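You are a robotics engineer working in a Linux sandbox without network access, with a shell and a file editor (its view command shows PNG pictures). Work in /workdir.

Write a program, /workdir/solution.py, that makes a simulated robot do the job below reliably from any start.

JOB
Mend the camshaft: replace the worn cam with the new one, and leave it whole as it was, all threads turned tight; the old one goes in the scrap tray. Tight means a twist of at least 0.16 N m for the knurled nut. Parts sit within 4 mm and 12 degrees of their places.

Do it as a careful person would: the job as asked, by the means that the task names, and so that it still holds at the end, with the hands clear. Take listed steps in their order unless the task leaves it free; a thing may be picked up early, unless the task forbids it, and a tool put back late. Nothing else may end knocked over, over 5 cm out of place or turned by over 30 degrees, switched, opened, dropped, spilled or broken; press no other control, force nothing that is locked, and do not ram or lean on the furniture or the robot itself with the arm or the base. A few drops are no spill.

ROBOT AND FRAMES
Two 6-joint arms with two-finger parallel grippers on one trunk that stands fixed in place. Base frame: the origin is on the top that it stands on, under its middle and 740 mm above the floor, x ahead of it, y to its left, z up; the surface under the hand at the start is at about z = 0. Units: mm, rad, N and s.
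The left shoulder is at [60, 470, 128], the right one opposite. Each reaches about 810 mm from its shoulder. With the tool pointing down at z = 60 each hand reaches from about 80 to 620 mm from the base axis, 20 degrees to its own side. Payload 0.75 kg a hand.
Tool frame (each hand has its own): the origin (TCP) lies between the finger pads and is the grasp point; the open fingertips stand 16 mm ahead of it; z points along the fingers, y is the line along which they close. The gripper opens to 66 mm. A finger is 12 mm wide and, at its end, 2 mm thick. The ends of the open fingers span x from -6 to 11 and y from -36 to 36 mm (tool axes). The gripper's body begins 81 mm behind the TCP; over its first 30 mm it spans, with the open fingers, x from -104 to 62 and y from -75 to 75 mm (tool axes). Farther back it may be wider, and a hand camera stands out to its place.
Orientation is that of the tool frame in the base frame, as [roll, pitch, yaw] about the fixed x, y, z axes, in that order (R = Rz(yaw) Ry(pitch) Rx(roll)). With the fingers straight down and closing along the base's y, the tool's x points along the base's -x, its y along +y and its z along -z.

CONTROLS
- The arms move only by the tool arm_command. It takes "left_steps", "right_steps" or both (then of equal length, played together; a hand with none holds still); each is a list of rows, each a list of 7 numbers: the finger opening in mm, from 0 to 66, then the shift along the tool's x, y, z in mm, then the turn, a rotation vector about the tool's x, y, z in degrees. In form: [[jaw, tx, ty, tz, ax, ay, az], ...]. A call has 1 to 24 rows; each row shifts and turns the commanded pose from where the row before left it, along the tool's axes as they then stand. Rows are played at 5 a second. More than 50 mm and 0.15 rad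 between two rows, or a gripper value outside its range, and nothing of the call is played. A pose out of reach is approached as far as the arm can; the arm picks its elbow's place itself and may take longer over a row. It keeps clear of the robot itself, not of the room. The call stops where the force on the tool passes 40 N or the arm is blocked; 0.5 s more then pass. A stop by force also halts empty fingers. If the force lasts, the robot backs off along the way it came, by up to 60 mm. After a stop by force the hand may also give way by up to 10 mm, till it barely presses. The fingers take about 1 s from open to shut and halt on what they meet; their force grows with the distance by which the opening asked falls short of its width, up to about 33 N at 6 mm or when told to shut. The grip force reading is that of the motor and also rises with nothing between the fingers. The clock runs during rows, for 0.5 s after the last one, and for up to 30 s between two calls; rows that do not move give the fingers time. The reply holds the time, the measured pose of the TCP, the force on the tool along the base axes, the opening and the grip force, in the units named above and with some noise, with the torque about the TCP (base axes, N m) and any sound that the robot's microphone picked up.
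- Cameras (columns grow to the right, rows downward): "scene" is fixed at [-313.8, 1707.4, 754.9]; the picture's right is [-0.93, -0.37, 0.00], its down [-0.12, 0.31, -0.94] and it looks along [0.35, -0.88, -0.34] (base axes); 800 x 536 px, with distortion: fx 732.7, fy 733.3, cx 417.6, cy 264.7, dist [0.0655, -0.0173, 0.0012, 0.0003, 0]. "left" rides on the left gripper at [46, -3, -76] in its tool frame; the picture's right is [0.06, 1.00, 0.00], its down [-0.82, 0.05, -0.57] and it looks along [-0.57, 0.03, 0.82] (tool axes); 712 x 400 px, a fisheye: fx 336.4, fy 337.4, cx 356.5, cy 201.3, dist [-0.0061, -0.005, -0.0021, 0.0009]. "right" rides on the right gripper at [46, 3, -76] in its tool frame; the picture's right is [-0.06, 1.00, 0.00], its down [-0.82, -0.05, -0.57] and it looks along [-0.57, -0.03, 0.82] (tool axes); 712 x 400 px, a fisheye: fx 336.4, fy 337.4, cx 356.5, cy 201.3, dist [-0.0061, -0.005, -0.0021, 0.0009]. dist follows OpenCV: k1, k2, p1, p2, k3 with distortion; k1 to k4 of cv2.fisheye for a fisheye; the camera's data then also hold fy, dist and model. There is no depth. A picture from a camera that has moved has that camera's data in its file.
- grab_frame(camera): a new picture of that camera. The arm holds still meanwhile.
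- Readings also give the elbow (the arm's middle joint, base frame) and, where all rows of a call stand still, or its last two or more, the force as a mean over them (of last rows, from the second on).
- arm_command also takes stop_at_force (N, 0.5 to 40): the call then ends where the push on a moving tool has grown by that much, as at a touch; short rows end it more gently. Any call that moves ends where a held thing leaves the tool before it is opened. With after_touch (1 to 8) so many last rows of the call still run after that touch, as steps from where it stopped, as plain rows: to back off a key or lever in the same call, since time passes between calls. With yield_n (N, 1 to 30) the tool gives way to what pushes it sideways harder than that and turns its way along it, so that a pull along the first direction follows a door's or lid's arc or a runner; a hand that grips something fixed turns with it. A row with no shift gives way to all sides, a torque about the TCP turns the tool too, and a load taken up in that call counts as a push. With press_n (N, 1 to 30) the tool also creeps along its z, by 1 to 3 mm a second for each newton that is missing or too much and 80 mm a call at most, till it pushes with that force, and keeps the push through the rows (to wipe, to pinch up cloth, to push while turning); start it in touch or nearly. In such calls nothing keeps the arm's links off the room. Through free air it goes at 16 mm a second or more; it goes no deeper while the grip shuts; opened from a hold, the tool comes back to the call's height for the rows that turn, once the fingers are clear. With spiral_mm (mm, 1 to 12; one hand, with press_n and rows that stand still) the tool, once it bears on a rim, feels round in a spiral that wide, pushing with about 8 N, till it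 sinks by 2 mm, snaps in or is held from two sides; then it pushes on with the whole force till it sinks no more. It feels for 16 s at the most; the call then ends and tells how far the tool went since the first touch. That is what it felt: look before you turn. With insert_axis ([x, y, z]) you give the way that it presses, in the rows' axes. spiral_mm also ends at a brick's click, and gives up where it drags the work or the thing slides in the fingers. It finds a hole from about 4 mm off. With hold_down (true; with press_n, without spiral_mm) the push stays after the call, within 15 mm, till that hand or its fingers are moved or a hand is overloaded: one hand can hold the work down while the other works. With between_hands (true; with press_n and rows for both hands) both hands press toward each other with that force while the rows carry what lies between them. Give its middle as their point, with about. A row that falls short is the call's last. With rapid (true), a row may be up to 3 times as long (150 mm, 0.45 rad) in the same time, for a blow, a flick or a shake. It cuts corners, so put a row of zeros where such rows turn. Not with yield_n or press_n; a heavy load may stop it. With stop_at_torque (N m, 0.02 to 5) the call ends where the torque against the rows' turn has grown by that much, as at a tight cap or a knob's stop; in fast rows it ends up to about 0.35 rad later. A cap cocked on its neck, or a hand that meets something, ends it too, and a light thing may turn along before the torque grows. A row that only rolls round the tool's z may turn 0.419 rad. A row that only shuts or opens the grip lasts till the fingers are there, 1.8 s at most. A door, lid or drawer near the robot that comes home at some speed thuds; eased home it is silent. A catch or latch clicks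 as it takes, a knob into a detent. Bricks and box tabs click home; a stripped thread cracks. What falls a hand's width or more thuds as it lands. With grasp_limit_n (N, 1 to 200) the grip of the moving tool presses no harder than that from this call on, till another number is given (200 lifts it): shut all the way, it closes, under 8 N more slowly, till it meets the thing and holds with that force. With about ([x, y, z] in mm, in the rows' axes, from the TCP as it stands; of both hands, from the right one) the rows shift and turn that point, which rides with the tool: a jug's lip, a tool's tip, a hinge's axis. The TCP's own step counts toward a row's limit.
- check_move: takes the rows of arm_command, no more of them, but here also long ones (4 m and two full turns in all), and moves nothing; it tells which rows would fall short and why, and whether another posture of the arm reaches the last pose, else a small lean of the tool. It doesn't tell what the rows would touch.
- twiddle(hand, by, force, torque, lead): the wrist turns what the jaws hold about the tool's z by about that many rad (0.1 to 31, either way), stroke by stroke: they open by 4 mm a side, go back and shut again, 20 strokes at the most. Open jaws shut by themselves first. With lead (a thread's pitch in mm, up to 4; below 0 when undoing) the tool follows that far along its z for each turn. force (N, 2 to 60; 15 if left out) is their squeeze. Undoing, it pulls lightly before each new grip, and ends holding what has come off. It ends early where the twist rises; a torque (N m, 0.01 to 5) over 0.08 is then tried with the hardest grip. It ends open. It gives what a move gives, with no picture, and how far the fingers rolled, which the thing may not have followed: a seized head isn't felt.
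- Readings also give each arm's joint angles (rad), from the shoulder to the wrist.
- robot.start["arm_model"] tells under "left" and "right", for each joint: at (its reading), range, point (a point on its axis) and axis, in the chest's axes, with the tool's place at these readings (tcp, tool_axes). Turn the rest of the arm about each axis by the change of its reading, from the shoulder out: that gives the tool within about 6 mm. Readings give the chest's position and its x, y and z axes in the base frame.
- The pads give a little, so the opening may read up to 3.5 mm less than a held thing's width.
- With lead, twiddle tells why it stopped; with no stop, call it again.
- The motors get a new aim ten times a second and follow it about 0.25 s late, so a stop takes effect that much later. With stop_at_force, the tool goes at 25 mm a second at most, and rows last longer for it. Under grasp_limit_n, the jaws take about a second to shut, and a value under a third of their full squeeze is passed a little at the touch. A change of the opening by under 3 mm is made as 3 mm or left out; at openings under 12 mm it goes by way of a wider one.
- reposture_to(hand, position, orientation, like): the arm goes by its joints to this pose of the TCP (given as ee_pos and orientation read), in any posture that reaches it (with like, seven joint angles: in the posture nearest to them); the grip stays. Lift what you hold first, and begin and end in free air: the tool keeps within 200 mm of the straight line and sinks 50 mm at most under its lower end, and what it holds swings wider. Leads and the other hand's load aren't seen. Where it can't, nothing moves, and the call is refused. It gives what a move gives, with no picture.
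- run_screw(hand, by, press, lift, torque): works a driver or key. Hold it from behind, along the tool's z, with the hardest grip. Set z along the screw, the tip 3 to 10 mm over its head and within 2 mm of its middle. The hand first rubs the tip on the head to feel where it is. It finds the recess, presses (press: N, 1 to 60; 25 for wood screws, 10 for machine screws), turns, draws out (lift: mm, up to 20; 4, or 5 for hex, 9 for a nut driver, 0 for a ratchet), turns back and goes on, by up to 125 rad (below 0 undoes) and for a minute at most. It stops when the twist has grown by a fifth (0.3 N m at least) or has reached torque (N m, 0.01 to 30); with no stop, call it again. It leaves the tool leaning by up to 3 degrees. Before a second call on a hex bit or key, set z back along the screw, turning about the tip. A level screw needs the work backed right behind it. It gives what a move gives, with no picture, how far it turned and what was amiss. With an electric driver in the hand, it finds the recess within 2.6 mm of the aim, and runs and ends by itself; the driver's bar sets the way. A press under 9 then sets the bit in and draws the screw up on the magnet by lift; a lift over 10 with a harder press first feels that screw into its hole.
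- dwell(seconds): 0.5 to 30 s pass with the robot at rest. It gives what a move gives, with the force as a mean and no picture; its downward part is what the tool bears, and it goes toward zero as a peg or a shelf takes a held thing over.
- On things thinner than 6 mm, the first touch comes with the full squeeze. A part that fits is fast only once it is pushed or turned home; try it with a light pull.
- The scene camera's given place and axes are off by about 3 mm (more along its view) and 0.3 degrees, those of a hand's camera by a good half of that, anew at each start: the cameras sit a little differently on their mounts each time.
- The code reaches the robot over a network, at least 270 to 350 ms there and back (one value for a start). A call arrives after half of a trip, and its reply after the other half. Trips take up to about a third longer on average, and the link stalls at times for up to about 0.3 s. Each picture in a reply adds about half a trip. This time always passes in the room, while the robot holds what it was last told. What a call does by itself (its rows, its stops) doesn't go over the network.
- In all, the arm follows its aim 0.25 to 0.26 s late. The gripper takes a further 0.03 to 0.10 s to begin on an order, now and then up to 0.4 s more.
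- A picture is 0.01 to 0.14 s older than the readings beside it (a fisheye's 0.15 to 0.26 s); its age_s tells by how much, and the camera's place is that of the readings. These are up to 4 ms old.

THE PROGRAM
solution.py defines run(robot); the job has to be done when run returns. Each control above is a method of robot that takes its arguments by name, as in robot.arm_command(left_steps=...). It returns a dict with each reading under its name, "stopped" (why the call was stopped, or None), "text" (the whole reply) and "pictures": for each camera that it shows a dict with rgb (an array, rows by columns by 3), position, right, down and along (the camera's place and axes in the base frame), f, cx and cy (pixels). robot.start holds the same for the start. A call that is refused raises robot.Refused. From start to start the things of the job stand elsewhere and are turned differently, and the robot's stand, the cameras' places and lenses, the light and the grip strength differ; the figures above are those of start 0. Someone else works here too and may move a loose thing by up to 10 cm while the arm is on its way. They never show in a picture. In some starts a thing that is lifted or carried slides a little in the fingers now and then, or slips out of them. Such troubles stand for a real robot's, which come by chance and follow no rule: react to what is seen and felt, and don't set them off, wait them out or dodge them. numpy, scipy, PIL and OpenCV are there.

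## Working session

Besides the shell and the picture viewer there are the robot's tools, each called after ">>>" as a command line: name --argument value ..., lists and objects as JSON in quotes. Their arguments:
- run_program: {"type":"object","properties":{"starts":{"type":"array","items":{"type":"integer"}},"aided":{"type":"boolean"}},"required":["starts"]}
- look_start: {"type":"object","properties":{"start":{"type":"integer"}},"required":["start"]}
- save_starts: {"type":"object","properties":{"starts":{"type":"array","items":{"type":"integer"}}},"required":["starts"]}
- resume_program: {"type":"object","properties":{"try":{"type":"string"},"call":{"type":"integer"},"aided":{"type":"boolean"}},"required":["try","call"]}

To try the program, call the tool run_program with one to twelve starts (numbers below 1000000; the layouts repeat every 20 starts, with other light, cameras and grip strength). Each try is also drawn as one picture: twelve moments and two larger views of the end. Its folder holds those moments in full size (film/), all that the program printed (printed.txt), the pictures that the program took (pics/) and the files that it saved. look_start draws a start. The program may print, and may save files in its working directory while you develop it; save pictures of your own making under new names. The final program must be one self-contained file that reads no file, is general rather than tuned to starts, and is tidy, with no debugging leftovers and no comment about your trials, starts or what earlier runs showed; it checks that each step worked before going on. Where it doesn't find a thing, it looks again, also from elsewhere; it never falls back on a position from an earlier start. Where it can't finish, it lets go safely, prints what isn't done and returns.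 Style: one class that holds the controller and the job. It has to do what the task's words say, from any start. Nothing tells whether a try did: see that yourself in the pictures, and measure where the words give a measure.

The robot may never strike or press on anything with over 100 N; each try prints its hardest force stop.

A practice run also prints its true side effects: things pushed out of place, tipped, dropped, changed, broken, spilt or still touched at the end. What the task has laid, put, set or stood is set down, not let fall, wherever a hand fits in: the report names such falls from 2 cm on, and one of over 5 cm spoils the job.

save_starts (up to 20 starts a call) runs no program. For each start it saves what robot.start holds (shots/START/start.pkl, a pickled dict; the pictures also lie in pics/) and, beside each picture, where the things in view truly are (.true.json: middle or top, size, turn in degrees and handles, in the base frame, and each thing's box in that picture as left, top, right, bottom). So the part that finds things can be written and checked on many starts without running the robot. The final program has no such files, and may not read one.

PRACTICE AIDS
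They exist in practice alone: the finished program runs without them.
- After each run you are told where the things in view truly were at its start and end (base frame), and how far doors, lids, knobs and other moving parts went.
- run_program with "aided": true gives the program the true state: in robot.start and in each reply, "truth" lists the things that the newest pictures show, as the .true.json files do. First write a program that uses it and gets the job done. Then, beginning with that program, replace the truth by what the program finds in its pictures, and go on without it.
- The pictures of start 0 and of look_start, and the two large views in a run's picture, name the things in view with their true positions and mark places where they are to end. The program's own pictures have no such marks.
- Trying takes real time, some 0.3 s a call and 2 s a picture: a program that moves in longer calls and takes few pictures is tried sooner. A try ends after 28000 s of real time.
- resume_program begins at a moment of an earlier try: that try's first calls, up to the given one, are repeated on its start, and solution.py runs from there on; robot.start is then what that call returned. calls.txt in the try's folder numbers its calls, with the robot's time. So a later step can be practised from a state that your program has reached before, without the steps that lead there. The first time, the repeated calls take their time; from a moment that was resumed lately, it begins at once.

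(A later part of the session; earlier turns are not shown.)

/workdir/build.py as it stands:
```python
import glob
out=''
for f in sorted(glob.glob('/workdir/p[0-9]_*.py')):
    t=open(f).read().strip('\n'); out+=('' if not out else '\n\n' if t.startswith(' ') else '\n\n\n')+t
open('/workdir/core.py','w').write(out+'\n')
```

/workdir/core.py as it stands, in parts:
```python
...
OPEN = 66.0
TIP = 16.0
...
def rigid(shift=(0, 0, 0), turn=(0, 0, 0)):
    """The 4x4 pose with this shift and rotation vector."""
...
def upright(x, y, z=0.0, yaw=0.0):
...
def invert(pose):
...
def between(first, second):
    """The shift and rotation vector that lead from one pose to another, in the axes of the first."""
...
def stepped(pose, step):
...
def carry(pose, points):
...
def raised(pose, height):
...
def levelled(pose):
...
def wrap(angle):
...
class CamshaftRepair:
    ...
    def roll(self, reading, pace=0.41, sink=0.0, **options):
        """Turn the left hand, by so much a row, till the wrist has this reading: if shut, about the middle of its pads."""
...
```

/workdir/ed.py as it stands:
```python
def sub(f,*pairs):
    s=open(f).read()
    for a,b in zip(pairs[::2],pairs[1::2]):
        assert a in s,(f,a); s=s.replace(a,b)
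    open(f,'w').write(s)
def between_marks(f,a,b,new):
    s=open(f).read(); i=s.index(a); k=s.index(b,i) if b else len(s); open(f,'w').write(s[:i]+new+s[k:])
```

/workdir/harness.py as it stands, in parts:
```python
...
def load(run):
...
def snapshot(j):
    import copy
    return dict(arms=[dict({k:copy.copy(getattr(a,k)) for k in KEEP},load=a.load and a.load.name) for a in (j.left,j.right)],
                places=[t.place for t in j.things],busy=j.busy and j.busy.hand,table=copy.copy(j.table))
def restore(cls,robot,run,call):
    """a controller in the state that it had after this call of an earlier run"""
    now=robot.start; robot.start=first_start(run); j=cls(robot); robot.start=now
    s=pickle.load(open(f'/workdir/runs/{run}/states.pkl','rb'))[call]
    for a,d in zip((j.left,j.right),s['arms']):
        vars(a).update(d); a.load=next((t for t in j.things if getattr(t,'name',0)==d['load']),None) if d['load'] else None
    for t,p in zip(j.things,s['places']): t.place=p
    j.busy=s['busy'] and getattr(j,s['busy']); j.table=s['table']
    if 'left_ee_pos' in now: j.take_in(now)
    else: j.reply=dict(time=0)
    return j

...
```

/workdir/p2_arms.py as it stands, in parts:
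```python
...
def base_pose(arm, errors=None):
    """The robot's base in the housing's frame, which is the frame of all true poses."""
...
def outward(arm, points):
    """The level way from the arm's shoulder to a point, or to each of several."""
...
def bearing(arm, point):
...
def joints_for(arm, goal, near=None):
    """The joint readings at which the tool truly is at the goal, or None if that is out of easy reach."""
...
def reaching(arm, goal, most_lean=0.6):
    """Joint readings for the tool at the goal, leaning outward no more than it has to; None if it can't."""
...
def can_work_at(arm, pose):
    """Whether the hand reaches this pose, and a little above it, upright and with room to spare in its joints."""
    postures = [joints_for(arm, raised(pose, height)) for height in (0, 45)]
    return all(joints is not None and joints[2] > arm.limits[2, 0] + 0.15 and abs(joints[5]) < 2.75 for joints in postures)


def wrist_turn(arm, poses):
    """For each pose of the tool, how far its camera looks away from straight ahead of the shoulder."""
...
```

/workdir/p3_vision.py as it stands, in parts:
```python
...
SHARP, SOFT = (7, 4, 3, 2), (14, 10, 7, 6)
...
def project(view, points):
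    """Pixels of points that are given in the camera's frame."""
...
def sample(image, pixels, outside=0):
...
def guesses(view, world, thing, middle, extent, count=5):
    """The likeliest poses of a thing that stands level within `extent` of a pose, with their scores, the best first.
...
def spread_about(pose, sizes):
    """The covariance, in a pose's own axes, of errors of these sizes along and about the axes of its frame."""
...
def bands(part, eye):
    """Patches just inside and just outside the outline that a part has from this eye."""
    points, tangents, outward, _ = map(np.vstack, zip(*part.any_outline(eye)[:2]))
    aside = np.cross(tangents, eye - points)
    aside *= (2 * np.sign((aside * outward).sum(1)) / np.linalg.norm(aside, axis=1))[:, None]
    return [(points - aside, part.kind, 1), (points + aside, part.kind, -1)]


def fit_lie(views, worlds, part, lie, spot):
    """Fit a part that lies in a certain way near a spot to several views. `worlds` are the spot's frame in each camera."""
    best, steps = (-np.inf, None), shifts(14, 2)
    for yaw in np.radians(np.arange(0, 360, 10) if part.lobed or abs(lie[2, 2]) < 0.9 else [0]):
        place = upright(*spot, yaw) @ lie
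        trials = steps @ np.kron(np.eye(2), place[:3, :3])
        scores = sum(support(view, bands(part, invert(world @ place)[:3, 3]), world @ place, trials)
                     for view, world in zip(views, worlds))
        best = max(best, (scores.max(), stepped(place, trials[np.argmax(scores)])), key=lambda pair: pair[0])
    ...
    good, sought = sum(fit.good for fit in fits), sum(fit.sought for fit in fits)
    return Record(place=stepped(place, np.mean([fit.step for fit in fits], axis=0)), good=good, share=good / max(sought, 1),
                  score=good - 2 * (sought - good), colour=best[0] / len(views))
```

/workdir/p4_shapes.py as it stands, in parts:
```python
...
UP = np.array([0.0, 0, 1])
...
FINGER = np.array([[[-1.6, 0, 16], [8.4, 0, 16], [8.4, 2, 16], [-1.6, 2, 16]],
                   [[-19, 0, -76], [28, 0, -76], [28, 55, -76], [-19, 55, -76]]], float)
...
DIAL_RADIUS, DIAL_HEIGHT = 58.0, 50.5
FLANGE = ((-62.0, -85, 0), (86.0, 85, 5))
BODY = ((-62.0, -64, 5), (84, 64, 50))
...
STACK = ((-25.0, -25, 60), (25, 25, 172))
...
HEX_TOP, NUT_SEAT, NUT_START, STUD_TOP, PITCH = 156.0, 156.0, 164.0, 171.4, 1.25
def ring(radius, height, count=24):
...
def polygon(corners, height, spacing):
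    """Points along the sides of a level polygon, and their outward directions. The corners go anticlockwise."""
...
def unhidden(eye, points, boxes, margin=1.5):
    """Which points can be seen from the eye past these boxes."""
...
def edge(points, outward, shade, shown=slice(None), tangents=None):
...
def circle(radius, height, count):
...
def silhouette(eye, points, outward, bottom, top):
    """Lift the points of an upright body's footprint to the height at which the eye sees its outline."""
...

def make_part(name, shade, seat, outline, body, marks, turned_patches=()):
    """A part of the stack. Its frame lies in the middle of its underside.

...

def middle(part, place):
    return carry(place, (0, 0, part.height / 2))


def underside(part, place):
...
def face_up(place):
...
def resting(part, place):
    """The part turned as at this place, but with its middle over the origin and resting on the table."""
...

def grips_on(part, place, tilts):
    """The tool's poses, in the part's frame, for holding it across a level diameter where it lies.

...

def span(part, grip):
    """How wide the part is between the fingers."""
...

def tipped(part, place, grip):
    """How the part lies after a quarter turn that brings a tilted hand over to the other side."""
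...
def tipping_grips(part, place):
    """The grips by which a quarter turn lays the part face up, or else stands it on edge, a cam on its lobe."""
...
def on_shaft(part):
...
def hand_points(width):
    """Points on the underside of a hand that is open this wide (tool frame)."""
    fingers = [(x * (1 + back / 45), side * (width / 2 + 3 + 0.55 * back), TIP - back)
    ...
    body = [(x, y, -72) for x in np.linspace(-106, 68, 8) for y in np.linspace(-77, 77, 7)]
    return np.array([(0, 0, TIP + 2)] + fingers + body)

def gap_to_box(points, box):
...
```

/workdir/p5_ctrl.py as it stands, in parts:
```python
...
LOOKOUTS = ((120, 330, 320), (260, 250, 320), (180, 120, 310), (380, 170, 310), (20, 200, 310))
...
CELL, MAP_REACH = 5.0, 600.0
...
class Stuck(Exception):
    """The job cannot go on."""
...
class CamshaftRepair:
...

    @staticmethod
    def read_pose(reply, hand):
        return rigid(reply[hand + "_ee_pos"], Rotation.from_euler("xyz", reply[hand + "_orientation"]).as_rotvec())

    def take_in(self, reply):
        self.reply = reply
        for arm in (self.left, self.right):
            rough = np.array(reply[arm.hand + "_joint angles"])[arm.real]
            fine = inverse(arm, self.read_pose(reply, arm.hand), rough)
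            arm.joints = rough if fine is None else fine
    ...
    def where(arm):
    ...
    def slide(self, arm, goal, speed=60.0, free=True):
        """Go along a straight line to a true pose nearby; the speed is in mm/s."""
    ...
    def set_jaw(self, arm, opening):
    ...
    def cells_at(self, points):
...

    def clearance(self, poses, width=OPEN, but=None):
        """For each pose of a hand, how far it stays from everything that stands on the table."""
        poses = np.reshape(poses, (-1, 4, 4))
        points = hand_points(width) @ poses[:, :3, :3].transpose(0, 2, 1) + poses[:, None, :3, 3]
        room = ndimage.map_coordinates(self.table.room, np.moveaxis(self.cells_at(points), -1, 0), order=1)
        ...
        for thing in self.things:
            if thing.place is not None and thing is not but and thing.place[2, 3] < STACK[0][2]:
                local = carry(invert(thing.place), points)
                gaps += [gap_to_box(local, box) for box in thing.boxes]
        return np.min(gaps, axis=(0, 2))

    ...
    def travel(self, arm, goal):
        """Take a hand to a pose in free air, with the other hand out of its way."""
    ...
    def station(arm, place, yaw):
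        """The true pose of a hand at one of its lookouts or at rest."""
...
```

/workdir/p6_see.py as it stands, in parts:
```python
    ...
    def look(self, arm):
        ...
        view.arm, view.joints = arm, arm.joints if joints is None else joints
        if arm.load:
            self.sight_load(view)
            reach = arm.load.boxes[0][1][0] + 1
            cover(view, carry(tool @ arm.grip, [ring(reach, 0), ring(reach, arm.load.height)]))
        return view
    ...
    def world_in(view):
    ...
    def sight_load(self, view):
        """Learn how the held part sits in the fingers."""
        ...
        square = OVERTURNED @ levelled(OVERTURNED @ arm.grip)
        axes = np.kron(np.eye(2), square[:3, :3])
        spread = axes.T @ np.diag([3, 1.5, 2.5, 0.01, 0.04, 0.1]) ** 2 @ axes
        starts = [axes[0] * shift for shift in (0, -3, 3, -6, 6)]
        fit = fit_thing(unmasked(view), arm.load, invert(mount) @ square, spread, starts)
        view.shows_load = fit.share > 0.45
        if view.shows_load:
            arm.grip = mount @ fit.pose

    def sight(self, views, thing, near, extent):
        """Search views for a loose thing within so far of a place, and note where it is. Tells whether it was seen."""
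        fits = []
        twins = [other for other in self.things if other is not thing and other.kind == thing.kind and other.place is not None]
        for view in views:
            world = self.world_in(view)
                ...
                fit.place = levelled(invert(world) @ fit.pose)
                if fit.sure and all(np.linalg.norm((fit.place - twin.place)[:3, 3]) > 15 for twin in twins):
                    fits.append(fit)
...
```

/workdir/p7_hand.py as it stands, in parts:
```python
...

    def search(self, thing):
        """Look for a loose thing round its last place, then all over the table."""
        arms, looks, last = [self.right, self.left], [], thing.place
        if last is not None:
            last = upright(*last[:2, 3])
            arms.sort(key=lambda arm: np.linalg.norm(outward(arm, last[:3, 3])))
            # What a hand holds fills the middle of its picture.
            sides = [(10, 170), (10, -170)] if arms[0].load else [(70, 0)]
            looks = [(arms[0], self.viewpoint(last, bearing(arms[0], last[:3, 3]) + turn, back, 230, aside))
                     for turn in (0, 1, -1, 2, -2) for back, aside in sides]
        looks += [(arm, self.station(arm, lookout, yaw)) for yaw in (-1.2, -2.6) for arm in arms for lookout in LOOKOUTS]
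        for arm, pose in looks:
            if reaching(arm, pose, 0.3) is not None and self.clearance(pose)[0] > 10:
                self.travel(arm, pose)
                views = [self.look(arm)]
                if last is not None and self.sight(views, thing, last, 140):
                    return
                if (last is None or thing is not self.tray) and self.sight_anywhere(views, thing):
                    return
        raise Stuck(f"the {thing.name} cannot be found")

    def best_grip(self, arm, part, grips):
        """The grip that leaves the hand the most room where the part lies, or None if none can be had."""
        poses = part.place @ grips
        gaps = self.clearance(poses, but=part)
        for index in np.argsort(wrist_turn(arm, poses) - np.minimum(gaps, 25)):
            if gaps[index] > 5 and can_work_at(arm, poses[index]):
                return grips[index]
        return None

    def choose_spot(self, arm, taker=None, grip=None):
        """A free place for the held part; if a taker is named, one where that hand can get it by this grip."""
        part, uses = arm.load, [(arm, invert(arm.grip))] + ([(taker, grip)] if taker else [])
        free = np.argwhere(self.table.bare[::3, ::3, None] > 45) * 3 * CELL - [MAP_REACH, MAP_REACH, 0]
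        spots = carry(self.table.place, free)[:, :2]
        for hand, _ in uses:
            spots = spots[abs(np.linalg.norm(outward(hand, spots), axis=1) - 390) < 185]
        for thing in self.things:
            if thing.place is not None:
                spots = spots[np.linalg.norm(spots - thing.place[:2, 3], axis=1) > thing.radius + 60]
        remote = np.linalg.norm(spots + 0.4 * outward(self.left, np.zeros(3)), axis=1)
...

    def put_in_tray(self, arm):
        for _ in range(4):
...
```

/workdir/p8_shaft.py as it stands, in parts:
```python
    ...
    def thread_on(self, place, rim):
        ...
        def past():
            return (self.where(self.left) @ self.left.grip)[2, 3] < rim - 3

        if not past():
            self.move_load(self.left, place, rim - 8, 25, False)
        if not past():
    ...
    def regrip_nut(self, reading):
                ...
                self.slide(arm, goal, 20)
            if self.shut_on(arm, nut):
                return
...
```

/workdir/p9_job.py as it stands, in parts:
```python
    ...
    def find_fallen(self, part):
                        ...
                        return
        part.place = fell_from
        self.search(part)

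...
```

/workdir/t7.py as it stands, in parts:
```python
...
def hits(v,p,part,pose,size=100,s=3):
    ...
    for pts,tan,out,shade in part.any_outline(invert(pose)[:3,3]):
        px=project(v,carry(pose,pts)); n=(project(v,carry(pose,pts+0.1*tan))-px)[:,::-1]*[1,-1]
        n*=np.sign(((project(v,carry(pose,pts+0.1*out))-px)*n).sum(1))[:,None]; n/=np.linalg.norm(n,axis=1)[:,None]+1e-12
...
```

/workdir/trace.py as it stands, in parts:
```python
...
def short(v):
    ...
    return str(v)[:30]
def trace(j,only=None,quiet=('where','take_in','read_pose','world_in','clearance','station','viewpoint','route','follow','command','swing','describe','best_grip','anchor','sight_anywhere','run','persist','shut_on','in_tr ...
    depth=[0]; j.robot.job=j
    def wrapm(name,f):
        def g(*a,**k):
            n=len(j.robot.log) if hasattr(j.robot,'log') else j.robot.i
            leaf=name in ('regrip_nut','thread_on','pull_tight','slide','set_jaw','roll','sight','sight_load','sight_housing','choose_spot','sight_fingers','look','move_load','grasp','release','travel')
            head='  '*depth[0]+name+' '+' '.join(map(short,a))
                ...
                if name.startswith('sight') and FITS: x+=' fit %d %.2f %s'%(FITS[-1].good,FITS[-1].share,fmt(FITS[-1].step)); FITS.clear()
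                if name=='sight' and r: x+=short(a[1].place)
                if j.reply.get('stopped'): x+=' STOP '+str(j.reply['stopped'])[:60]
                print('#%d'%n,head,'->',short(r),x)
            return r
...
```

View /workdir/v/hits.png

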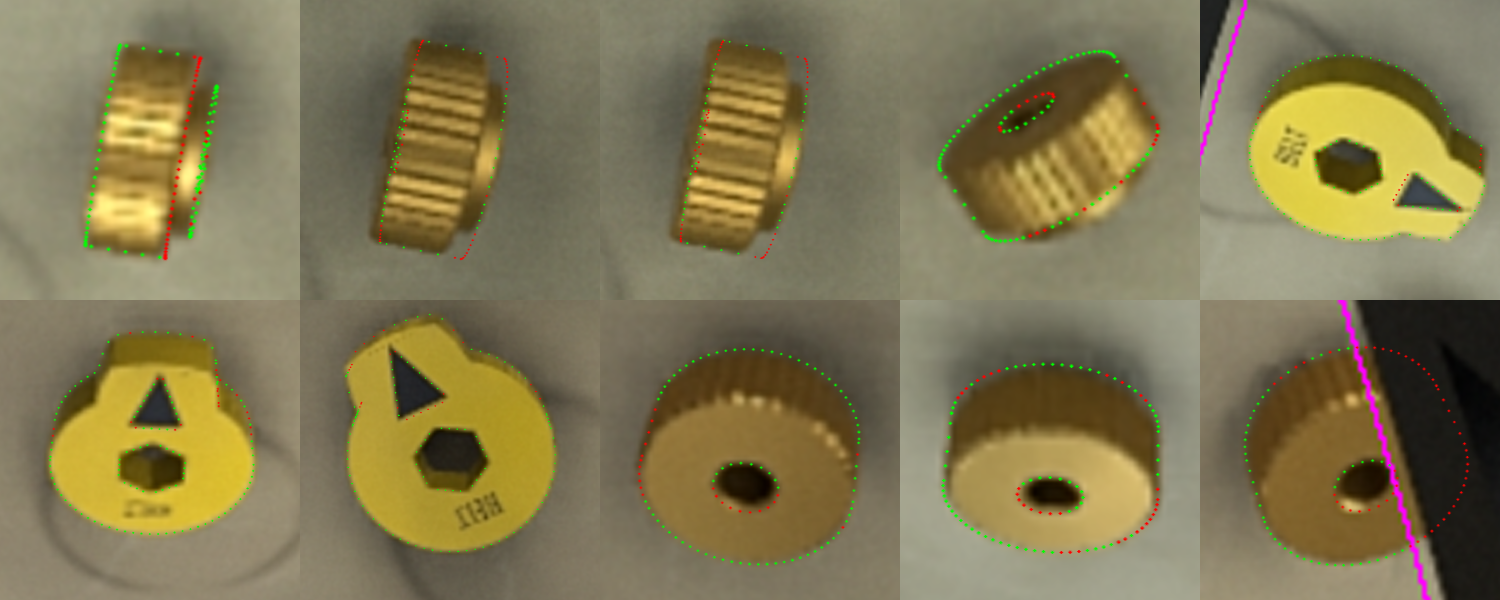

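```bash
cd /workdir && python3 - <<'E'
from ed import *
between_marks('p4_shapes.py','def make_part(','def middle(','''def drum(eye, rim, out, bottom, top, shade):
    """The outline of an upright body with this footprint, from any side: along its rims and along its two flanks."""
    facing = ((eye - rim) * out).sum(1) > 0
    flanks = np.flatnonzero(facing != np.roll(facing, 1)).repeat(5)
    points = rim[flanks] + np.resize(np.linspace(bottom + 1, top - 1, 5), len(flanks))[:, None] * UP
    return [edge(silhouette(eye, rim, out, bottom, top), out, shade),
            edge(points, out[flanks], shade, tangents=np.tile(UP, (len(flanks), 1)))]


def beside(eye, edges, radius, bottom, top):
    """Those parts of some edges that are seen neither before nor behind a cylinder round the z axis."""
    kept = []
    for points, tangents, out, shade in edges:
        rays = points - eye + 1e-9
        limits = np.sort((np.array([[bottom], [top]]) - eye[2]) / rays[:, 2], axis=0)
        nearest = np.clip(-(rays[:, :2] @ eye[:2]) / (rays[:, :2] ** 2).sum(1), *limits)
        kept.append(edge(points, out, shade, np.hypot(*(eye + nearest[:, None] * rays)[:, :2].T) > radius, tangents))
    return kept


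def make_part(name, shade, seat, rim, height, outline, any_outline, turned_patches=(), neck=0.0):
    """A part of the stack, with the footprint `rim` above its neck. Its frame lies in the middle of its underside.

    `outline` lists the edges that tell its pose best while it lies face up, `any_outline` those for any way of lying.
    """
    radius = -rim[:, 0].min()
    face = np.vstack([ring(radius - 2.5, height, 20), ring(11.5, height, 10)])

    def patches(eye):
        around = ring(radius + 8, height / 2)
        if eye is not None:
            around = silhouette(eye, ring(radius + 3, 0), ring(1, 0), neck, height)
        return [(face, shade, 2), (around[3:-2] if turned_patches else around, shade, -2)], list(turned_patches)

    part = Record(name=name, kind=shade, radius=radius, neck=neck, height=height, seat=seat, place=seat, outline=outline,
                  any_outline=any_outline, patches=patches, reaches=SHARP, least_edges=30, lobed=bool(turned_patches),
                  hull=np.vstack([rim + neck * UP, rim + height * UP, ring(12, 0)]), tumbled=False,
                  boxes=[((-radius, -radius, 0), (rim[:, 0].max(), radius, height))])
    part.turns = np.radians(np.arange(0, 360, 6) if part.lobed else [0])
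    part.lies = [resting(part, rigid(turn=(0, pitch, 0))) for pitch in (0, np.pi / 2, np.pi)]
    part.grips = grips_on(part, np.eye(4), [0])
    return part


def make_nut():
    rim, out = ring(16.9, 0, 72), ring(1, 0, 72)

    def outline(eye):
        return [edge(silhouette(eye, rim, out, 3.2, 16.5), out, "any"), circle(5.2, 17, 20)]

    def any_outline(eye):
        knurl = beside(eye, drum(eye, rim, out, 4.3, 16.5, "golden"), 13.5, 0, 4)
        collar = beside(eye, drum(eye, ring(12.9, 0, 36), out[::2], 0, 4, "golden"), 17, 4, 17)
        return knurl + collar + ([circle(5, 17, 20)] if eye[2] > 17 else [circle(5, 0, 20), circle(12.6, 0, 36)])

    return make_part("nut", "golden", upright(0, 0, NUT_SEAT), ring(17, 0), 17, outline, any_outline, neck=3)


def make_spacer(name, seat):
    """While a spacer lies flat, its sides mirror whatever is round it, so only the edges of its face count."""
    def outline(eye):
        return [circle(15.65, 10 * (eye[2] > 10), 60), circle(8.8, 10 * (eye[2] > 10), 30)]

    def any_outline(eye):
        return drum(eye, ring(15.9, 0, 48), ring(1, 0, 48), 0, 10, "steel") + outline(eye)

    spacer = make_part(name, "steel", upright(0, 0, seat), ring(16, 0), 10, outline, any_outline)
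    del spacer.lies[2]
    return spacer


def make_cam(name, shade, seat, dial):
    """A cam whose lobe, along its x, belongs at this angle on the dial."""
    corners = ring(1, 0, 72) * np.interp(abs(wrap(np.arange(72) * np.pi / 36)), np.radians([20, 35]), [31, 23])[:, None]
    rim, out = polygon(corners[:, :2], 0, 9)
    bore, bore_out = polygon(ring(8.5, 0, 6)[:, :2], 11, 1.5)
    arrow, arrow_out = polygon(np.array([[29, 0], [13.5, 5.8], [13.5, -5.8]]), 11, 1.7)

    def outline(eye):
        side_hidden = ((eye - rim) * out).sum(1) < 0
        return [edge(silhouette(eye, rim, out, 0, 11), out, shade, side_hidden | (np.linalg.norm(eye) > 230)),
                edge(bore, -bore_out, shade, ((eye - bore) * bore_out).sum(1) > 0), edge(arrow, -arrow_out, shade)]

    def any_outline(eye):
        return drum(eye, rim, out, 0, 11, shade) + [edge(bore * [1, 1, eye[2] > 11], bore_out, "any"),
                                                    edge(arrow, -arrow_out, shade, np.full(len(arrow), eye[2] > 40))]

    lobe = np.array([[x, y, 11] for x in (23, 27) for y in (-9, -5.5, 5.5, 9)], float)
    mark = np.array([[15.5, -2.5, 11], [15.5, 2.5, 11], [19, 0, 11], [22, 0, 11]])
    cam = make_part(name, shade, upright(0, 0, seat, np.radians(180 + dial)), corners, 11, outline, any_outline,
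                    [(lobe, shade, 1), (mark, shade, -1)])
    # On edge, a cam stands on its lobe or has rolled till the lobe's corner stops it.
    cam.lies += [resting(cam, cam.lies[1] @ upright(0, 0, 0, roll)) for roll in np.radians([62, -62])]
    return cam


''')
sub('p3_vision.py','''    points, tangents, outward, _ = map(np.vstack, zip(*part.any_outline(eye)[:2]))
''','''    points, tangents, outward = map(np.vstack, zip(*[edge[:3] for edge in part.any_outline(eye) if edge[3] == part.kind]))
''','good - 2 * (sought - good)','good - 1.25 * (sought - good)')
E
python3 build.py; python3 t6.py | awk '$0!~/0.00 0.00/'; python3 t7.py
```

```text
40 286 d313 ob22 tilt 90 -> 1  -64(0.27 0.48)  101(0.87 0.89)  -89(0.27 0.46) [-0. -1. -0.] [-0.9 -0.3  0. ] 0.1s
40 315 d315 ob23 tilt 90 -> 1  -35(0.40 0.54)   33(0.71 0.94)  -46(0.41 0.55) [ 0. -0. -1.] [-0.9 -0.4  0. ] 0.1s
40 345 d313 ob22 tilt 90 -> 1  -64(0.27 0.46)   35(0.65 0.91)  -78(0.30 0.46) [-0.  1.  1.] [-0.9 -0.4 -0. ] 0.1s
40 375 d175 ob23 tilt 90 -> 1  -69(0.25 0.52)   42(0.73 0.99)  -91(0.26 0.52) [1. 0. 1.] [-0.9 -0.4  0. ] 0.2s
40 386 d310 ob21 tilt 90 -> 1  -44(0.36 0.56)   94(0.87 0.92)  -75(0.31 0.55) [ 0.  0. -0.] [-0.9 -0.3 -0. ] 0.1s
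40 415 d314 ob22 tilt 90 -> 1  -42(0.37 0.57)   55(0.81 0.93)  -57(0.37 0.57) [ 0.  0. -1.] [-0.9 -0.4  0. ] 0.1s
40 436 d312 ob21 tilt 90 -> 1  -46(0.35 0.51)   83(0.83 0.89)  -60(0.36 0.56) [-0. -0.  0.] [-0.9 -0.4 -0. ] 0.1s
40 466 d314 ob22 tilt 90 -> 1  -26(0.44 0.53)   20(0.65 0.91)  -53(0.38 0.55) [ 0. -0. -1.] [-0.9 -0.4  0. ] 0.1s
40 496 d315 ob22 tilt 90 -> 1  -64(0.27 0.45)   26(0.63 0.88)  -73(0.32 0.47) [0. 0. 0.] [-0.9 -0.4 -0. ] 0.2s
40 526 d175 ob24 tilt 90 -> 1  -62(0.28 0.53)   34(0.70 0.97)  -96(0.25 0.48) [ 0. -0.  0.] [-0.9 -0.3  0. ] 0.2s
40 537 d310 ob21 tilt 90 -> 1  -51(0.33 0.54)   90(0.85 0.96)  -62(0.36 0.55) [ 0.  0. -0.] [-0.9 -0.3 -0. ] 0.2s
23 260 d310 ob21 tilt 90 -> 1 -119(0.20 0.39)   58(0.73 0.77) [-0.  0. -1.] [-0.9  0.5 -0. ] 0.1s
23 262 d310 ob21 tilt 90 -> 1  -83(0.30 0.42)   44(0.69 0.61) [ 0. -1. -2.] [-0.9  0.5  0. ] 0.1s
23 264 d313 ob22 tilt 90 -> 1  -90(0.28 0.38)   42(0.68 0.62) [-1.  1. -3.] [-0.9  0.5 -0. ] 0.1s
23 266 d311 ob21 tilt 90 -> 1  -77(0.32 0.39)   44(0.69 0.63) [ 1.  0. -2.] [-0.9  0.5  0. ] 0.1s
23 269 d312 ob22 tilt 90 -> 1  -65(0.36 0.42)   71(0.77 0.66) [-1.  2. -3.] [ 0.9 -0.5  0. ] 0.1s
33 157 d276 ob53 tilt 0 -> 0   52(0.81 0.87)  -62(0.28 0.62)    6(0.58 0.88) [-1. -3. -1.] [-0.  0.  1.] 0.1s
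33 186 d278 ob53 tilt 0 -> 0   61(0.84 0.95)  -34(0.40 0.65)    8(0.58 0.94) [-2. -0.  0.] [0. 0. 1.] 0.1s
33 202 d218 ob41 tilt 0 -> 0   40(0.85 0.58)  -11(0.46 0.58)    0(0.56 0.57) [-1.  2. -1.] [ 0. -0.  1.] 0.2s
33 219 d173 ob14 tilt 0 -> 1    0(0.00 0.15)    1(1.00 0.20)    0(0.00 0.17) [13.  6.  8.] [ 0.9 -0.5 -0. ] 0.2s
33 237 d216 ob40 tilt 0 -> 0   57(0.80 1.00)  -11(0.50 0.97)   -6(0.53 0.99) [-0.  1. -1.] [-0. -0.  1.] 0.1s
33 254 d168 ob11 tilt 0 -> 0   20(0.89 0.38)    0(0.57 0.35)   13(0.72 0.38) [ 0.  2. -2.] [-0. -0.  1.] 0.1s
33 202 d180 ob20 tilt 0 -> 0   82(0.80 1.00) -122(0.19 0.65) [ 0.  1. -4.] [0. 0. 1.] 0.1s
33 237 d181 ob20 tilt 0 -> 0   78(0.79 1.00) -137(0.14 0.63) [-1.  1. -3.] [0. 0. 1.] 0.1s
33 157 d222 ob41 tilt 0 -> 0  100(0.91 0.96)  -95(0.19 0.41)   94(0.95 1.00) -103(0.22 0.35)  -95(0.19 0.45) [ 2. -5. -2.] [-0. -0.  1.] 0.6s
33 186 d228 ob42 tilt 0 -> 0  111(0.94 0.93)  -95(0.19 0.40)   88(0.92 0.99)  -43(0.39 0.48)  -88(0.22 0.44) [ 2. -2. -3.] [-0. -0.  1.] 0.6s
33 202 d238 ob45 tilt 0 -> 0   87(0.84 0.91) -124(0.15 0.25)   73(0.84 0.93)  -93(0.20 0.26)  -97(0.18 0.27) [ 2. -2. -2.] [-0. -0.  1.] 0.6s
33 219 d209 ob35 tilt 0 -> 2   54(0.92 0.47)  -57(0.23 0.47)   57(0.94 0.59)  -70(0.10 0.41)    3(0.58 0.45) [ 1. -4. -2.] [-0. -0. -1.] 0.6s
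33 237 d263 ob50 tilt 0 -> 0   58(0.93 0.49)  -72(0.18 0.32)   49(0.89 0.55)  -91(0.15 0.28)  -24(0.38 0.32) [ 1. -3. -2.] [-0. -0.  1.] 0.6s
33 254 d179 ob20 tilt 0 -> 0  101(0.88 0.96)  -89(0.18 0.44)   71(0.83 1.00)  -97(0.18 0.44) -101(0.23 0.47) [ 2. -3. -2.] [-0.  0.  1.] 0.6sTraceback (most recent call last):
  File "/workdir/t7.py", line 17, in <module>
    d=np.linalg.norm((w@b.place)[:3,3]); ims.append(hits(v,p,part,w@b.place,int(17000/d*(1.4 if part.lobed else 1)),5))
                                                    ~~~~^^^^^^^^^^^^^^^^^^^^^^^^^^^^^^^^^^^^^^^^^^^^^^^^^^^^^^^^^^^^^^
  File "/workdir/t7.py", line 8, in hits
    o=edge_offsets(v,px,n,shade,2); ok=abs(o)<0.9
  File "/workdir/core.py", line 380, in edge_offsets
    tone = np.mean([sample(view.tone, lines + side * beside) for side in (-1, 0, 1)], axis=0)
                    ~~~~~~^^^^^^^^^^^^^^^^^^^^^^^^^^^^^^^^^^
  File "/workdir/core.py", line 293, in sample
    return np.concatenate(values).reshape(pixels.shape[:-1] + image.shape[2:])
           ~~~~~~~~~~~~~~^^^^^^^^
ValueError: need at least one array to concatenate
```

```bash
cd /workdir && sed -i 's/^        px=project(v,carry(pose,pts)); n=/        if not len(pts): continue\n        px=project(v,carry(pose,pts)); n=/' t7.py && python3 t7.py && grep -n "grips_at\|neck\|tumbled" p[0-9]_*.py | cut -c1-150
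```

```text
p4_shapes.py:147:def make_part(name, shade, seat, rim, height, outline, any_outline, turned_patches=(), neck=0.0):
p4_shapes.py:148:    """A part of the stack, with the footprint `rim` above its neck. Its frame lies in the middle of its underside.
p4_shapes.py:158:            around = silhouette(eye, ring(radius + 3, 0), ring(1, 0), neck, height)
p4_shapes.py:161:    part = Record(name=name, kind=shade, radius=radius, neck=neck, height=height, seat=seat, place=seat, outline=outline,
p4_shapes.py:163:                  hull=np.vstack([rim + neck * UP, rim + height * UP, ring(12, 0)]), tumbled=False,
p4_shapes.py:182:    return make_part("nut", "golden", upright(0, 0, NUT_SEAT), ring(17, 0), 17, outline, any_outline, neck=3)
p4_shapes.py:253:            frame[2, 3] = underside(part, place) + part.neck * face_up(place) + 1.5 + 5 * (np.cos(tilt) + abs(np.sin(tilt)))
```

```bash
cd /workdir && python3 - <<'E'
from ed import *
sub('p4_shapes.py','''    return np.array([(0, 0, TIP + 2)] + fingers + body)''',
'''    wrist = [(x, y, z) for z, x0, x1, half in ((-115, -106, 75, 77), (-165, -60, 60, 60), (-220, -60, 60, 60))
             for x in (x0, 0, x1) for y in (-half, 0, half) if x or y]
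    return np.array([(0, 0, TIP + 2)] + fingers + body + wrist)''',
'''"""Points on the underside of a hand that is open this wide (tool frame)."""''','''"""Points on the outside of a hand that is open this wide (tool frame)."""''',
'''tumbled=False,
''','''lie=np.eye(4), tumbled=False,
''',
'''def grips_on(''','''def settled(lie, place):
    """The pose nearest to this place in which a part lies in this way."""
    return levelled(place @ invert(lie)) @ lie


def grips_on(''')
sub('p3_vision.py','''    return Record(place=stepped(place, np.mean([fit.step for fit in fits], axis=0)), good=good, share=good / max(sought, 1),
                  score=good - 1.25 * (sought - good), colour=best[0] / len(views))''',
'''    return Record(place=settled(lie, stepped(place, np.mean([fit.step for fit in fits], axis=0))), lie=lie, colour=best[0] / len(views),
                  score=good - 1.25 * (sought - good), good=good, share=good / max(sought, 1),
                  sure=good > 0.55 * sought and good > 40 * len(views) and best[0] > 0.45 * len(views))''')
sub('p2_arms.py','''    return all(joints is not None and joints[2] > arm.limits[2, 0] + 0.15 and abs(joints[5]) < 2.75 for joints in postures)''',
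'''    return all(joints is not None and joints[2] > arm.limits[2, 0] + 0.15 and joints[4] > 0.35 and abs(joints[5]) < 2.75
               for joints in postures)''','and a little above it, upright and with room','and a little above it, with room')
sub('p5_ctrl.py','''    def clearance(self, poses, width=OPEN, but=None):
        """For each pose of a hand, how far it stays from everything that stands on the table."""
        poses = np.reshape(poses, (-1, 4, 4))
''','''    @staticmethod
    def floor_at(place):
        """The height of what a part at this place rests on."""
        return max(high[2] * (gap_to_box(place[:3, 3] * [1, 1, 0] + low[2] * UP, (low, high)) == 0) for low, high in (FLANGE, BODY))

    def clearance(self, poses, width=OPEN, but=None):
        """For each pose of a hand, how far it stays from everything on the table but a part and what that rests on."""
        poses, floor = np.reshape(poses, (-1, 4, 4)), self.floor_at(but.place) if but else 0
''','''for box in thing.boxes]
        return''','''for box in thing.boxes if thing is not self.housing or box[1][2] > floor]
        return''',
'''thing is not but and thing.place[2, 3] < STACK[0][2]:''','''thing is not but and not (on_shaft(thing) and thing is not self.housing):''')
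sub('p6_see.py','''        if arm.load:
            self.sight_load(view)
''','''        if arm.load:
            if arm.grip[2, 2] < -0.97:
                self.sight_load(view)
''','''        axes = np.kron(np.eye(2), square[:3, :3])
        spread = axes.T @ np.diag([3, 1.5, 2.5, 0.01, 0.04, 0.1]) ** 2 @ axes
        starts = [axes[0] * shift for shift in (0, -3, 3, -6, 6)]
''','''        spread = spread_about(square, [3, 1.5, 2.5, 0.01, 0.04, 0.1])
        starts = [np.r_[square[0, :3] * shift, 0, 0, 0] for shift in (0, -3, 3, -6, 6)]
''','''        view.shows_load = fit.share > 0.45
        if view.shows_load:
''','''        if fit.share > 0.45:
''','''        twins = [other for other in self.things if other is not thing and other.kind == thing.kind and other.place is not None]
''','','''all(np.linalg.norm((fit.place - twin.place)[:3, 3]) > 15 for twin in twins)''','''not self.taken(fit.place, thing)''',
'''    def sight(self, views''','''    def taken(self, place, thing):
        """Whether another thing of the same kind is known to be at this place."""
        return any(other is not thing and other.kind == thing.kind and other.place is not None
                   and np.linalg.norm((place - other.place)[:3, 3]) < 20 for other in self.things)

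    def sight(self, views''',
'''    @staticmethod
    def viewpoint(''','''    def make_out(self, views, part, spots):
        """Note at which of these spots a part lies, and in which way. Tells whether it was seen."""
        worlds = [self.world_in(view) for view in views]
        fits = [fit_lie(views, worlds, part, lie, spot) for spot in spots for lie in (part.lies if part.tumbled else part.lies[:1])]
        fits = [fit for fit in fits if fit.sure and not self.taken(fit.place, part)]
        if fits:
            best = max(fits, key=lambda fit: fit.score)
            part.place, part.lie = best.place, best.lie
        return bool(fits)

    def sight_tumbled(self, view, part, near, extent):
        """Search a view for a part that may lie in any way, on the table or on top of the housing."""
        world, spots = self.world_in(view), []
        for middle, reach in ((near, extent), (upright(10, 0, DIAL_HEIGHT), 75)):
            spots += [guess[:3, 3] for score, guess in guesses(view, world, part, middle, reach, 3)
                      if score > 0.15 and abs(self.floor_at(guess) - middle[2, 3]) < 10]
        return self.make_out([view], part, spots)

    def examine(self, arm, part):
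        """Look at a part closely from two sides. Tells whether it is there."""
        spot, views = upright(*middle(part, part.place)[:2], self.floor_at(part.place)), []
        for turn in (0, 1.2, -1.2, 2.2, -2.2, 0.6, -0.6):
            for height in (100, 170, 235):
                pose = self.viewpoint(spot, bearing(arm, spot[:3, 3]) + turn, 45, spot[2, 3] + height)
                if (reaching(arm, pose, 0.3) is not None and self.clearance(pose)[0] > 12 and len(views) < 2
                        and unhidden((pose @ arm.mount)[:3, 3], carry(spot, ring(10, 10, 6)), self.housing.boxes).all()):
                    self.travel(arm, pose)
                    views.append(self.look(arm))
                    break
        return bool(views) and self.make_out(views, part, [spot[:3, 3]])

    @staticmethod
    def viewpoint(''')
between_marks('p7_hand.py','    def search(','    def put_in_tray(','''    def search(self, thing):
        """Look for a loose thing round its last place, then all over the table."""
        arms, looks, last = [self.right, self.left], [], thing.place
        areas = [(base_pose(self.left) @ upright(220, 0), 420)]
        if last is not None:
            last = upright(*last[:2, 3])
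            areas = [(last, 140)] + areas * (thing is not self.tray)
            arms.sort(key=lambda arm: np.linalg.norm(outward(arm, last[:3, 3])))
            # What a hand holds fills the middle of its picture.
            sides = [(10, 170), (10, -170)] if arms[0].load else [(70, 0)]
            looks = [(arms[0], self.viewpoint(last, bearing(arms[0], last[:3, 3]) + turn, back, 230, aside))
                     for turn in (0, 1, -1, 2, -2) for back, aside in sides]
        looks += [(arm, self.station(arm, lookout, yaw)) for yaw in (-1.2, -2.6) for arm in arms for lookout in LOOKOUTS]
        for arm, pose in looks:
            if reaching(arm, pose, 0.3) is not None and self.clearance(pose)[0] > 10:
                self.travel(arm, pose)
                view = self.look(arm)
                for area in areas:
                    if thing is self.tray or not thing.tumbled:
                        if self.sight([view], thing, *area):
                            return
                    elif self.sight_tumbled(view, thing, *area) and any(self.examine(hand, thing) for hand in arms):
                        return
        raise Stuck(f"the {thing.name} cannot be found")

    def best_grip(self, arm, part, grips, least_gap):
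        """The grip that leaves the hand the most room where the part lies, or None if none can be had."""
        poses = part.place @ grips
        gaps = self.clearance(poses, opening_for(part), part)
        for index in np.argsort(wrist_turn(arm, poses) + 10 * poses[:, 2, 2] - np.minimum(gaps, 25)):
            if gaps[index] > least_gap and can_work_at(arm, poses[index]):
                return grips[index]
        return None

    def choose_spot(self, arm, taker=None, grip=None):
        """A free place for the held part; if a taker is named, one where that hand can get it by this grip."""
        part, uses = arm.load, [(arm, invert(arm.grip))] + ([(taker, grip)] if taker else [])
        free = np.argwhere(self.table.bare[::3, ::3, None] > 45) * 3 * CELL - [MAP_REACH, MAP_REACH, 0]
        spots = carry(self.table.place, free)[:, :2]
        for hand, _ in uses:
            spots = spots[abs(np.linalg.norm(outward(hand, spots), axis=1) - 390) < 185]
        for thing in self.things:
            if thing.place is not None:
                spots = spots[np.linalg.norm(spots - thing.place[:2, 3], axis=1) > thing.radius + 60]
        remote = np.linalg.norm(spots + 0.4 * outward(self.left, np.zeros(3)), axis=1)
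        nearest = np.argsort(remote)[:300]
        places = np.array([upright(*spot, 0, yaw) @ part.lie for spot in spots[nearest] for yaw in np.radians(np.arange(0, 360, 30))])
        if len(places):
            gaps = np.min([self.clearance(places @ grip) for _, grip in uses], axis=0)
            cost = 0.05 * remote[nearest].repeat(12) + sum(wrist_turn(hand, places @ grip) for hand, grip in uses)
            for index in np.argsort(cost - np.minimum(gaps, 30)):
                if gaps[index] > 8 and all(can_work_at(hand, places[index] @ grip) for hand, grip in uses):
                    return places[index]
        raise Stuck(f"there is no free place for the {part.name}")

    def shut_on(self, arm, width):
        """Shut the fingers. Tells whether what they find is this wide."""
        self.set_jaw(arm, 0)
        return abs(arm.width + 1.6 - width) < 3

    def grasp(self, arm, part, grip):
        if not self.shut_on(arm, span(part, grip)):
            self.set_jaw(arm, OPEN)
            return False
        any_turn_will_do = grip[2, 2] < -0.99 and face_up(part.place) and not part.lobed
        arm.load, arm.grip, part.place = part, invert(part.grips[0] if any_turn_will_do else grip), None
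        return True

    def release(self, arm):
        part, arm.load = arm.load, None
        part.place = settled(part.lie, self.where(arm) @ arm.grip)
        self.set_jaw(arm, arm.width + 14)

    def move_load(self, arm, place, height, speed=60.0, free=True):
        """Take the held part straight to a height over a place. Gives by how much it has stayed above that."""
        self.slide(arm, raised(place, height - place[2, 3]) @ invert(arm.grip), speed, free)
        return (self.where(arm) @ arm.grip)[2, 3] - height

    def pick(self, arm, part, grip):
        """Pick a part up if it still lies as it was seen last. Tells whether the hand has it."""
        arm.jaw, planned = OPEN, part.place @ grip
        plain = planned[2, 2] < -0.99 and not part.tumbled
        if plain:
            self.travel(arm, raised(planned, 80) @ rigid((20, 0, 0)))
        if not (self.sight([self.look(arm)], part, part.place, 30) if plain else self.examine(arm, part)):
            part.tumbled = True
            self.search(part)
            return False
        goal = part.place @ grip
        if (np.linalg.norm(between(planned, goal).reshape(2, 3), axis=1) > [10, 0.2]).any():
            return False
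        if not plain:
            self.travel(arm, raised(goal, 70))
        arm.jaw = opening_for(part)
        self.slide(arm, raised(goal, part.height + 8), 120)
        self.slide(arm, goal, 50)
        held = self.where(arm)[2, 3] < goal[2, 3] + 5 and self.grasp(arm, part, grip)
        self.slide(arm, raised(goal, 40))
        part.tumbled |= not held
        return held

    def lay(self, arm, place):
        """Lower the held part onto a place and let go. If it meets something on the way, it is lifted again."""
        fingertips = carry(place @ invert(arm.grip), FINGER[0])[:, 2].min()
        lowest = place[2, 3] + max(underside(arm.load, place) - fingertips, 0)
        self.move_load(arm, place, lowest + 12, 120)
        rests = self.move_load(arm, place, lowest - 1, 40, False) < 7
        if rests:
            self.release(arm)
        self.slide(arm, raised(self.where(arm), 45), 100)
        return rests

    def set_down(self, arm, taker=None, grip=None):
        """Put the held part on a free spot of the table."""
        for _ in range(5):
            place = self.choose_spot(arm, taker, grip)
            self.travel(arm, raised(place, 100) @ invert(arm.grip))
            view, spot = self.look(arm), place @ invert(arm.load.lie)
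            pixels = project(view, carry(self.world_in(view) @ spot, np.vstack([ring(r, 0) for r in (8, 20, 32, 40)])))
            covered = sample(((view.shades["table"] < 0.3) * view.clear).astype(np.float32), pixels).mean()
            if covered < 0.1 and self.lay(arm, place):
                return
            row, column = self.cells_at(spot[:3, 3]).astype(int)
            self.table.bare[max(row - 10, 0):row + 11, max(column - 10, 0):column + 11] = 0
        raise Stuck(f"the {arm.load.name} could not be set down")

    def choose_grip(self, arm, part, grips):
        """The hand and grip by which to pick a part up next, and whether that is more than a way to shift it."""
        hands = (self.left, self.right)
        if face_up(part.place):
            options = [(arm, grips, True)]
        else:
            options = [(hand, tipping_grips(part, part.place), True) for hand in hands]
        options += [(hand, grips_on(part, part.place, np.radians(tilts)), False)
                    for tilts in ([0], [15, -15, 27, -27, 39, -39, -51]) for hand in hands]
        for least_gap, (hand, choice, wanted) in itertools.product((5, 1.5), options):
            grip = self.best_grip(hand, part, choice, least_gap)
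            if grip is not None:
                return hand, grip, wanted
        raise Stuck(f"neither hand can get at the {part.name}")

    def fetch(self, arm, part, grips):
        """Get a loose part into a hand by one of these grips. If it lies badly for that, it is shifted or tipped over first."""
        for _ in range(16):
            hand, grip, wanted = self.choose_grip(arm, part, grips)
            place = part.place
            if not self.pick(hand, part, grip):
                continue
            if wanted and face_up(place):
                part.tumbled = False
                return
            if wanted:
                part.lie = tipped(part, part.lie, grip)
            if face_up(part.lie):
                self.set_down(hand, arm, grips[0])
            else:
                self.set_down(hand, hand, tipping_grips(part, part.lie)[0])
        raise Stuck(f"the {part.name} could not be picked up")

''')
sub('p4_shapes.py','''def tipped(''','''def opening_for(part):
    """How wide to open the fingers round a loose part."""
    return min(2 * part.radius + 24, OPEN)


def tipped(''')
sub('p8_shaft.py','self.shut_on(arm, nut)','self.shut_on(arm, 2 * nut.radius)',
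'''[2, 3] < rim - 3''','''[2, 3] < rim - 6''','rim - 8, 25','rim - 10, 25')
sub('p9_job.py','''        part.place = fell_from
        self.search(part)''','''        part.place, part.tumbled = fell_from, True
        self.search(part)''')
sub('harness.py',"places=[t.place for t in j.things],","places=[t.place for t in j.things],lies=[(getattr(t,'lie',None),getattr(t,'tumbled',None)) for t in j.things],",
"    j.busy=s['busy']","    for t,(l,u) in zip(j.things,s.get('lies',[])):\n        if l is not None: t.lie,t.tumbled=l,u\n    j.busy=s['busy']")
sub('trace.py',"'cells_at',","'cells_at','floor_at','taken',","leaf=name in ('regrip_nut',","leaf=name in ('make_out','choose_grip','regrip_nut',",
"                if name=='sight' and r:","                if name=='make_out': x=' '.join('%d/%.2f/%.2f'%(f.score,f.share,f.colour) for f in LIES[-5:])+(' at %s axis %s'%(middle(a[1],a[1].place),a[1].place[:3,2]) if r else ''); LIES.clear()\n                if name=='choose_grip': x='%s tilt %.0f %s'%(r[0].hand,np.degrees(np.arcsin(-(a[1].place@r[1])[2,0])),r[2]); r_=r\n                if name=='sight' and r:",
"print('#%d'%n,head,'->',short(r),x)","print('#%d'%n,head,'->','' if isinstance(r,tuple) else short(r),x)")
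open('trace.py','a').write('''LIES=[]; _fl=fit_lie
def fit_lie(*a,**k):
    f=_fl(*a,**k); LIES.append(f); return f
''')
E
python3 build.py; cat > t8.py <<'E'
from dbg import *
from harness import load,restore
import time
run='031_start40'; L=load(run)
class R: start=L[0][2]
j=restore(CamshaftRepair,R,run,284)
for part in (j.nut,j.upper_parts[1],j.upper_parts[0]):
  for li,lie in enumerate(part.lies[1:]):
    res=[]
    for yaw in np.radians([0,45,90,135,180,225,270,315]):
        part.place=upright(-104,190,0,yaw)@lie; part.lie=lie; t=time.time()
        try: hand,grip,wanted=j.choose_grip(j.left,part,part.grips)
        except Stuck as e: res.append('stuck'); continue
        q=joints_for(hand,part.place@grip); tilt=np.degrees(np.arcsin(-(part.place@grip)[2,0]))
        new=tipped(part,lie,grip) if wanted else lie
        keep=part.place; part.place=None; hand.load=part; hand.grip=invert(grip); part.lie=new
        try:
            pl=j.choose_spot(hand,j.left,part.grips[0] if face_up(new) else tipping_grips(part,new)[0]); s='%s t%.0f'%(np.round(pl[:2,3]).astype(int),np.degrees(np.arcsin(-(pl@grip)[2,0])))
        except Stuck: s='nospot'
        hand.load=None; part.place=None
        res.append('%s%.0f%s q5 %.1f z%.0f>%s %.0fs'%(hand.hand[0],tilt,'W' if wanted else '-',q[4],new[2,2],s,time.time()-t))
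    print(part.name,li+1,len(tipping_grips(part,lie)),'|'.join(res[::2]),[r[:5] for r in res[1::2]])
E
python3 t8.py
```

```text
nut 1 2 l-0- q5 0.8 z0>[-97 154] t-0 1s|l-0- q5 0.8 z0>[-97 154] t-0 1s|l-39W q5 1.0 z1>[-120  150] t51 0s|l-0- q5 0.8 z0>[-82 169] t-0 0s ['l-0- ', 'l-0- ', 'l-39W', 'l-0- ']
nut 2 24 l-39W q5 1.1 z-0>[-187  124] t51 1s|l-39W q5 1.1 z-0>[-187  124] t51 0s|l-39W q5 1.1 z-0>[-187  124] t51 1s|l-39W q5 1.1 z-0>[-187  124] t51 0s ['l-39W', 'l-39W', 'l-39W', 'l-39W']
upper spacer 1 2 l-0- q5 0.8 z0>[-100  152] t-0 0s|l-0- q5 0.8 z0>[-100  152] t-0 0s|l-39W q5 1.0 z1>[-120  150] t51 0s|l-0- q5 0.8 z0>[-85 167] t-0 0s ['l-0- ', 'l-0- ', 'l-39W', 'l-0- ']
yellow cam 1 2 l-0- q5 0.9 z0>[-100  152] t-0 0s|l-0- q5 0.9 z0>[-100  152] t-0 1s|l-39W q5 1.0 z1>[-120  150] t51 0s|l-0- q5 0.9 z0>[-85 152] t-0 1s ['l-0- ', 'l-0- ', 'l-39W', 'l-0- ']
yellow cam 2 2 l-0- q5 0.8 z-1>[-105  150] t-0 0s|l-0- q5 0.8 z-1>[-105  150] t-0 0s|l-39W q5 1.0 z0>[-190  123] t51 1s|l-0- q5 0.8 z-1>[-105  150] t-0 0s ['l-0- ', 'l-0- ', 'l-39W', 'l-0- ']
yellow cam 3 2 l-0- q5 0.9 z0>[-85 167] t-0 0s|l-0- q5 0.9 z0>[-100  152] t-0 0s|l-39W q5 1.0 z1>[-150  105] t51 1s|l-0- q5 0.9 z0>[-85 167] t-0 1s ['l0- q', 'l0- q', 'l-39W', 'l0- q']
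yellow cam 4 2 l-0- q5 0.9 z0>[-100  152] t-0 1s|l-0- q5 0.9 z0>[-100  152] t-0 1s|l-39W q5 1.0 z1>[-75 165] t51 1s|l-0- q5 0.9 z0>[-85 152] t-0 0s ['l0- q', 'l0- q', 'l-39W', 'l-0- ']
```

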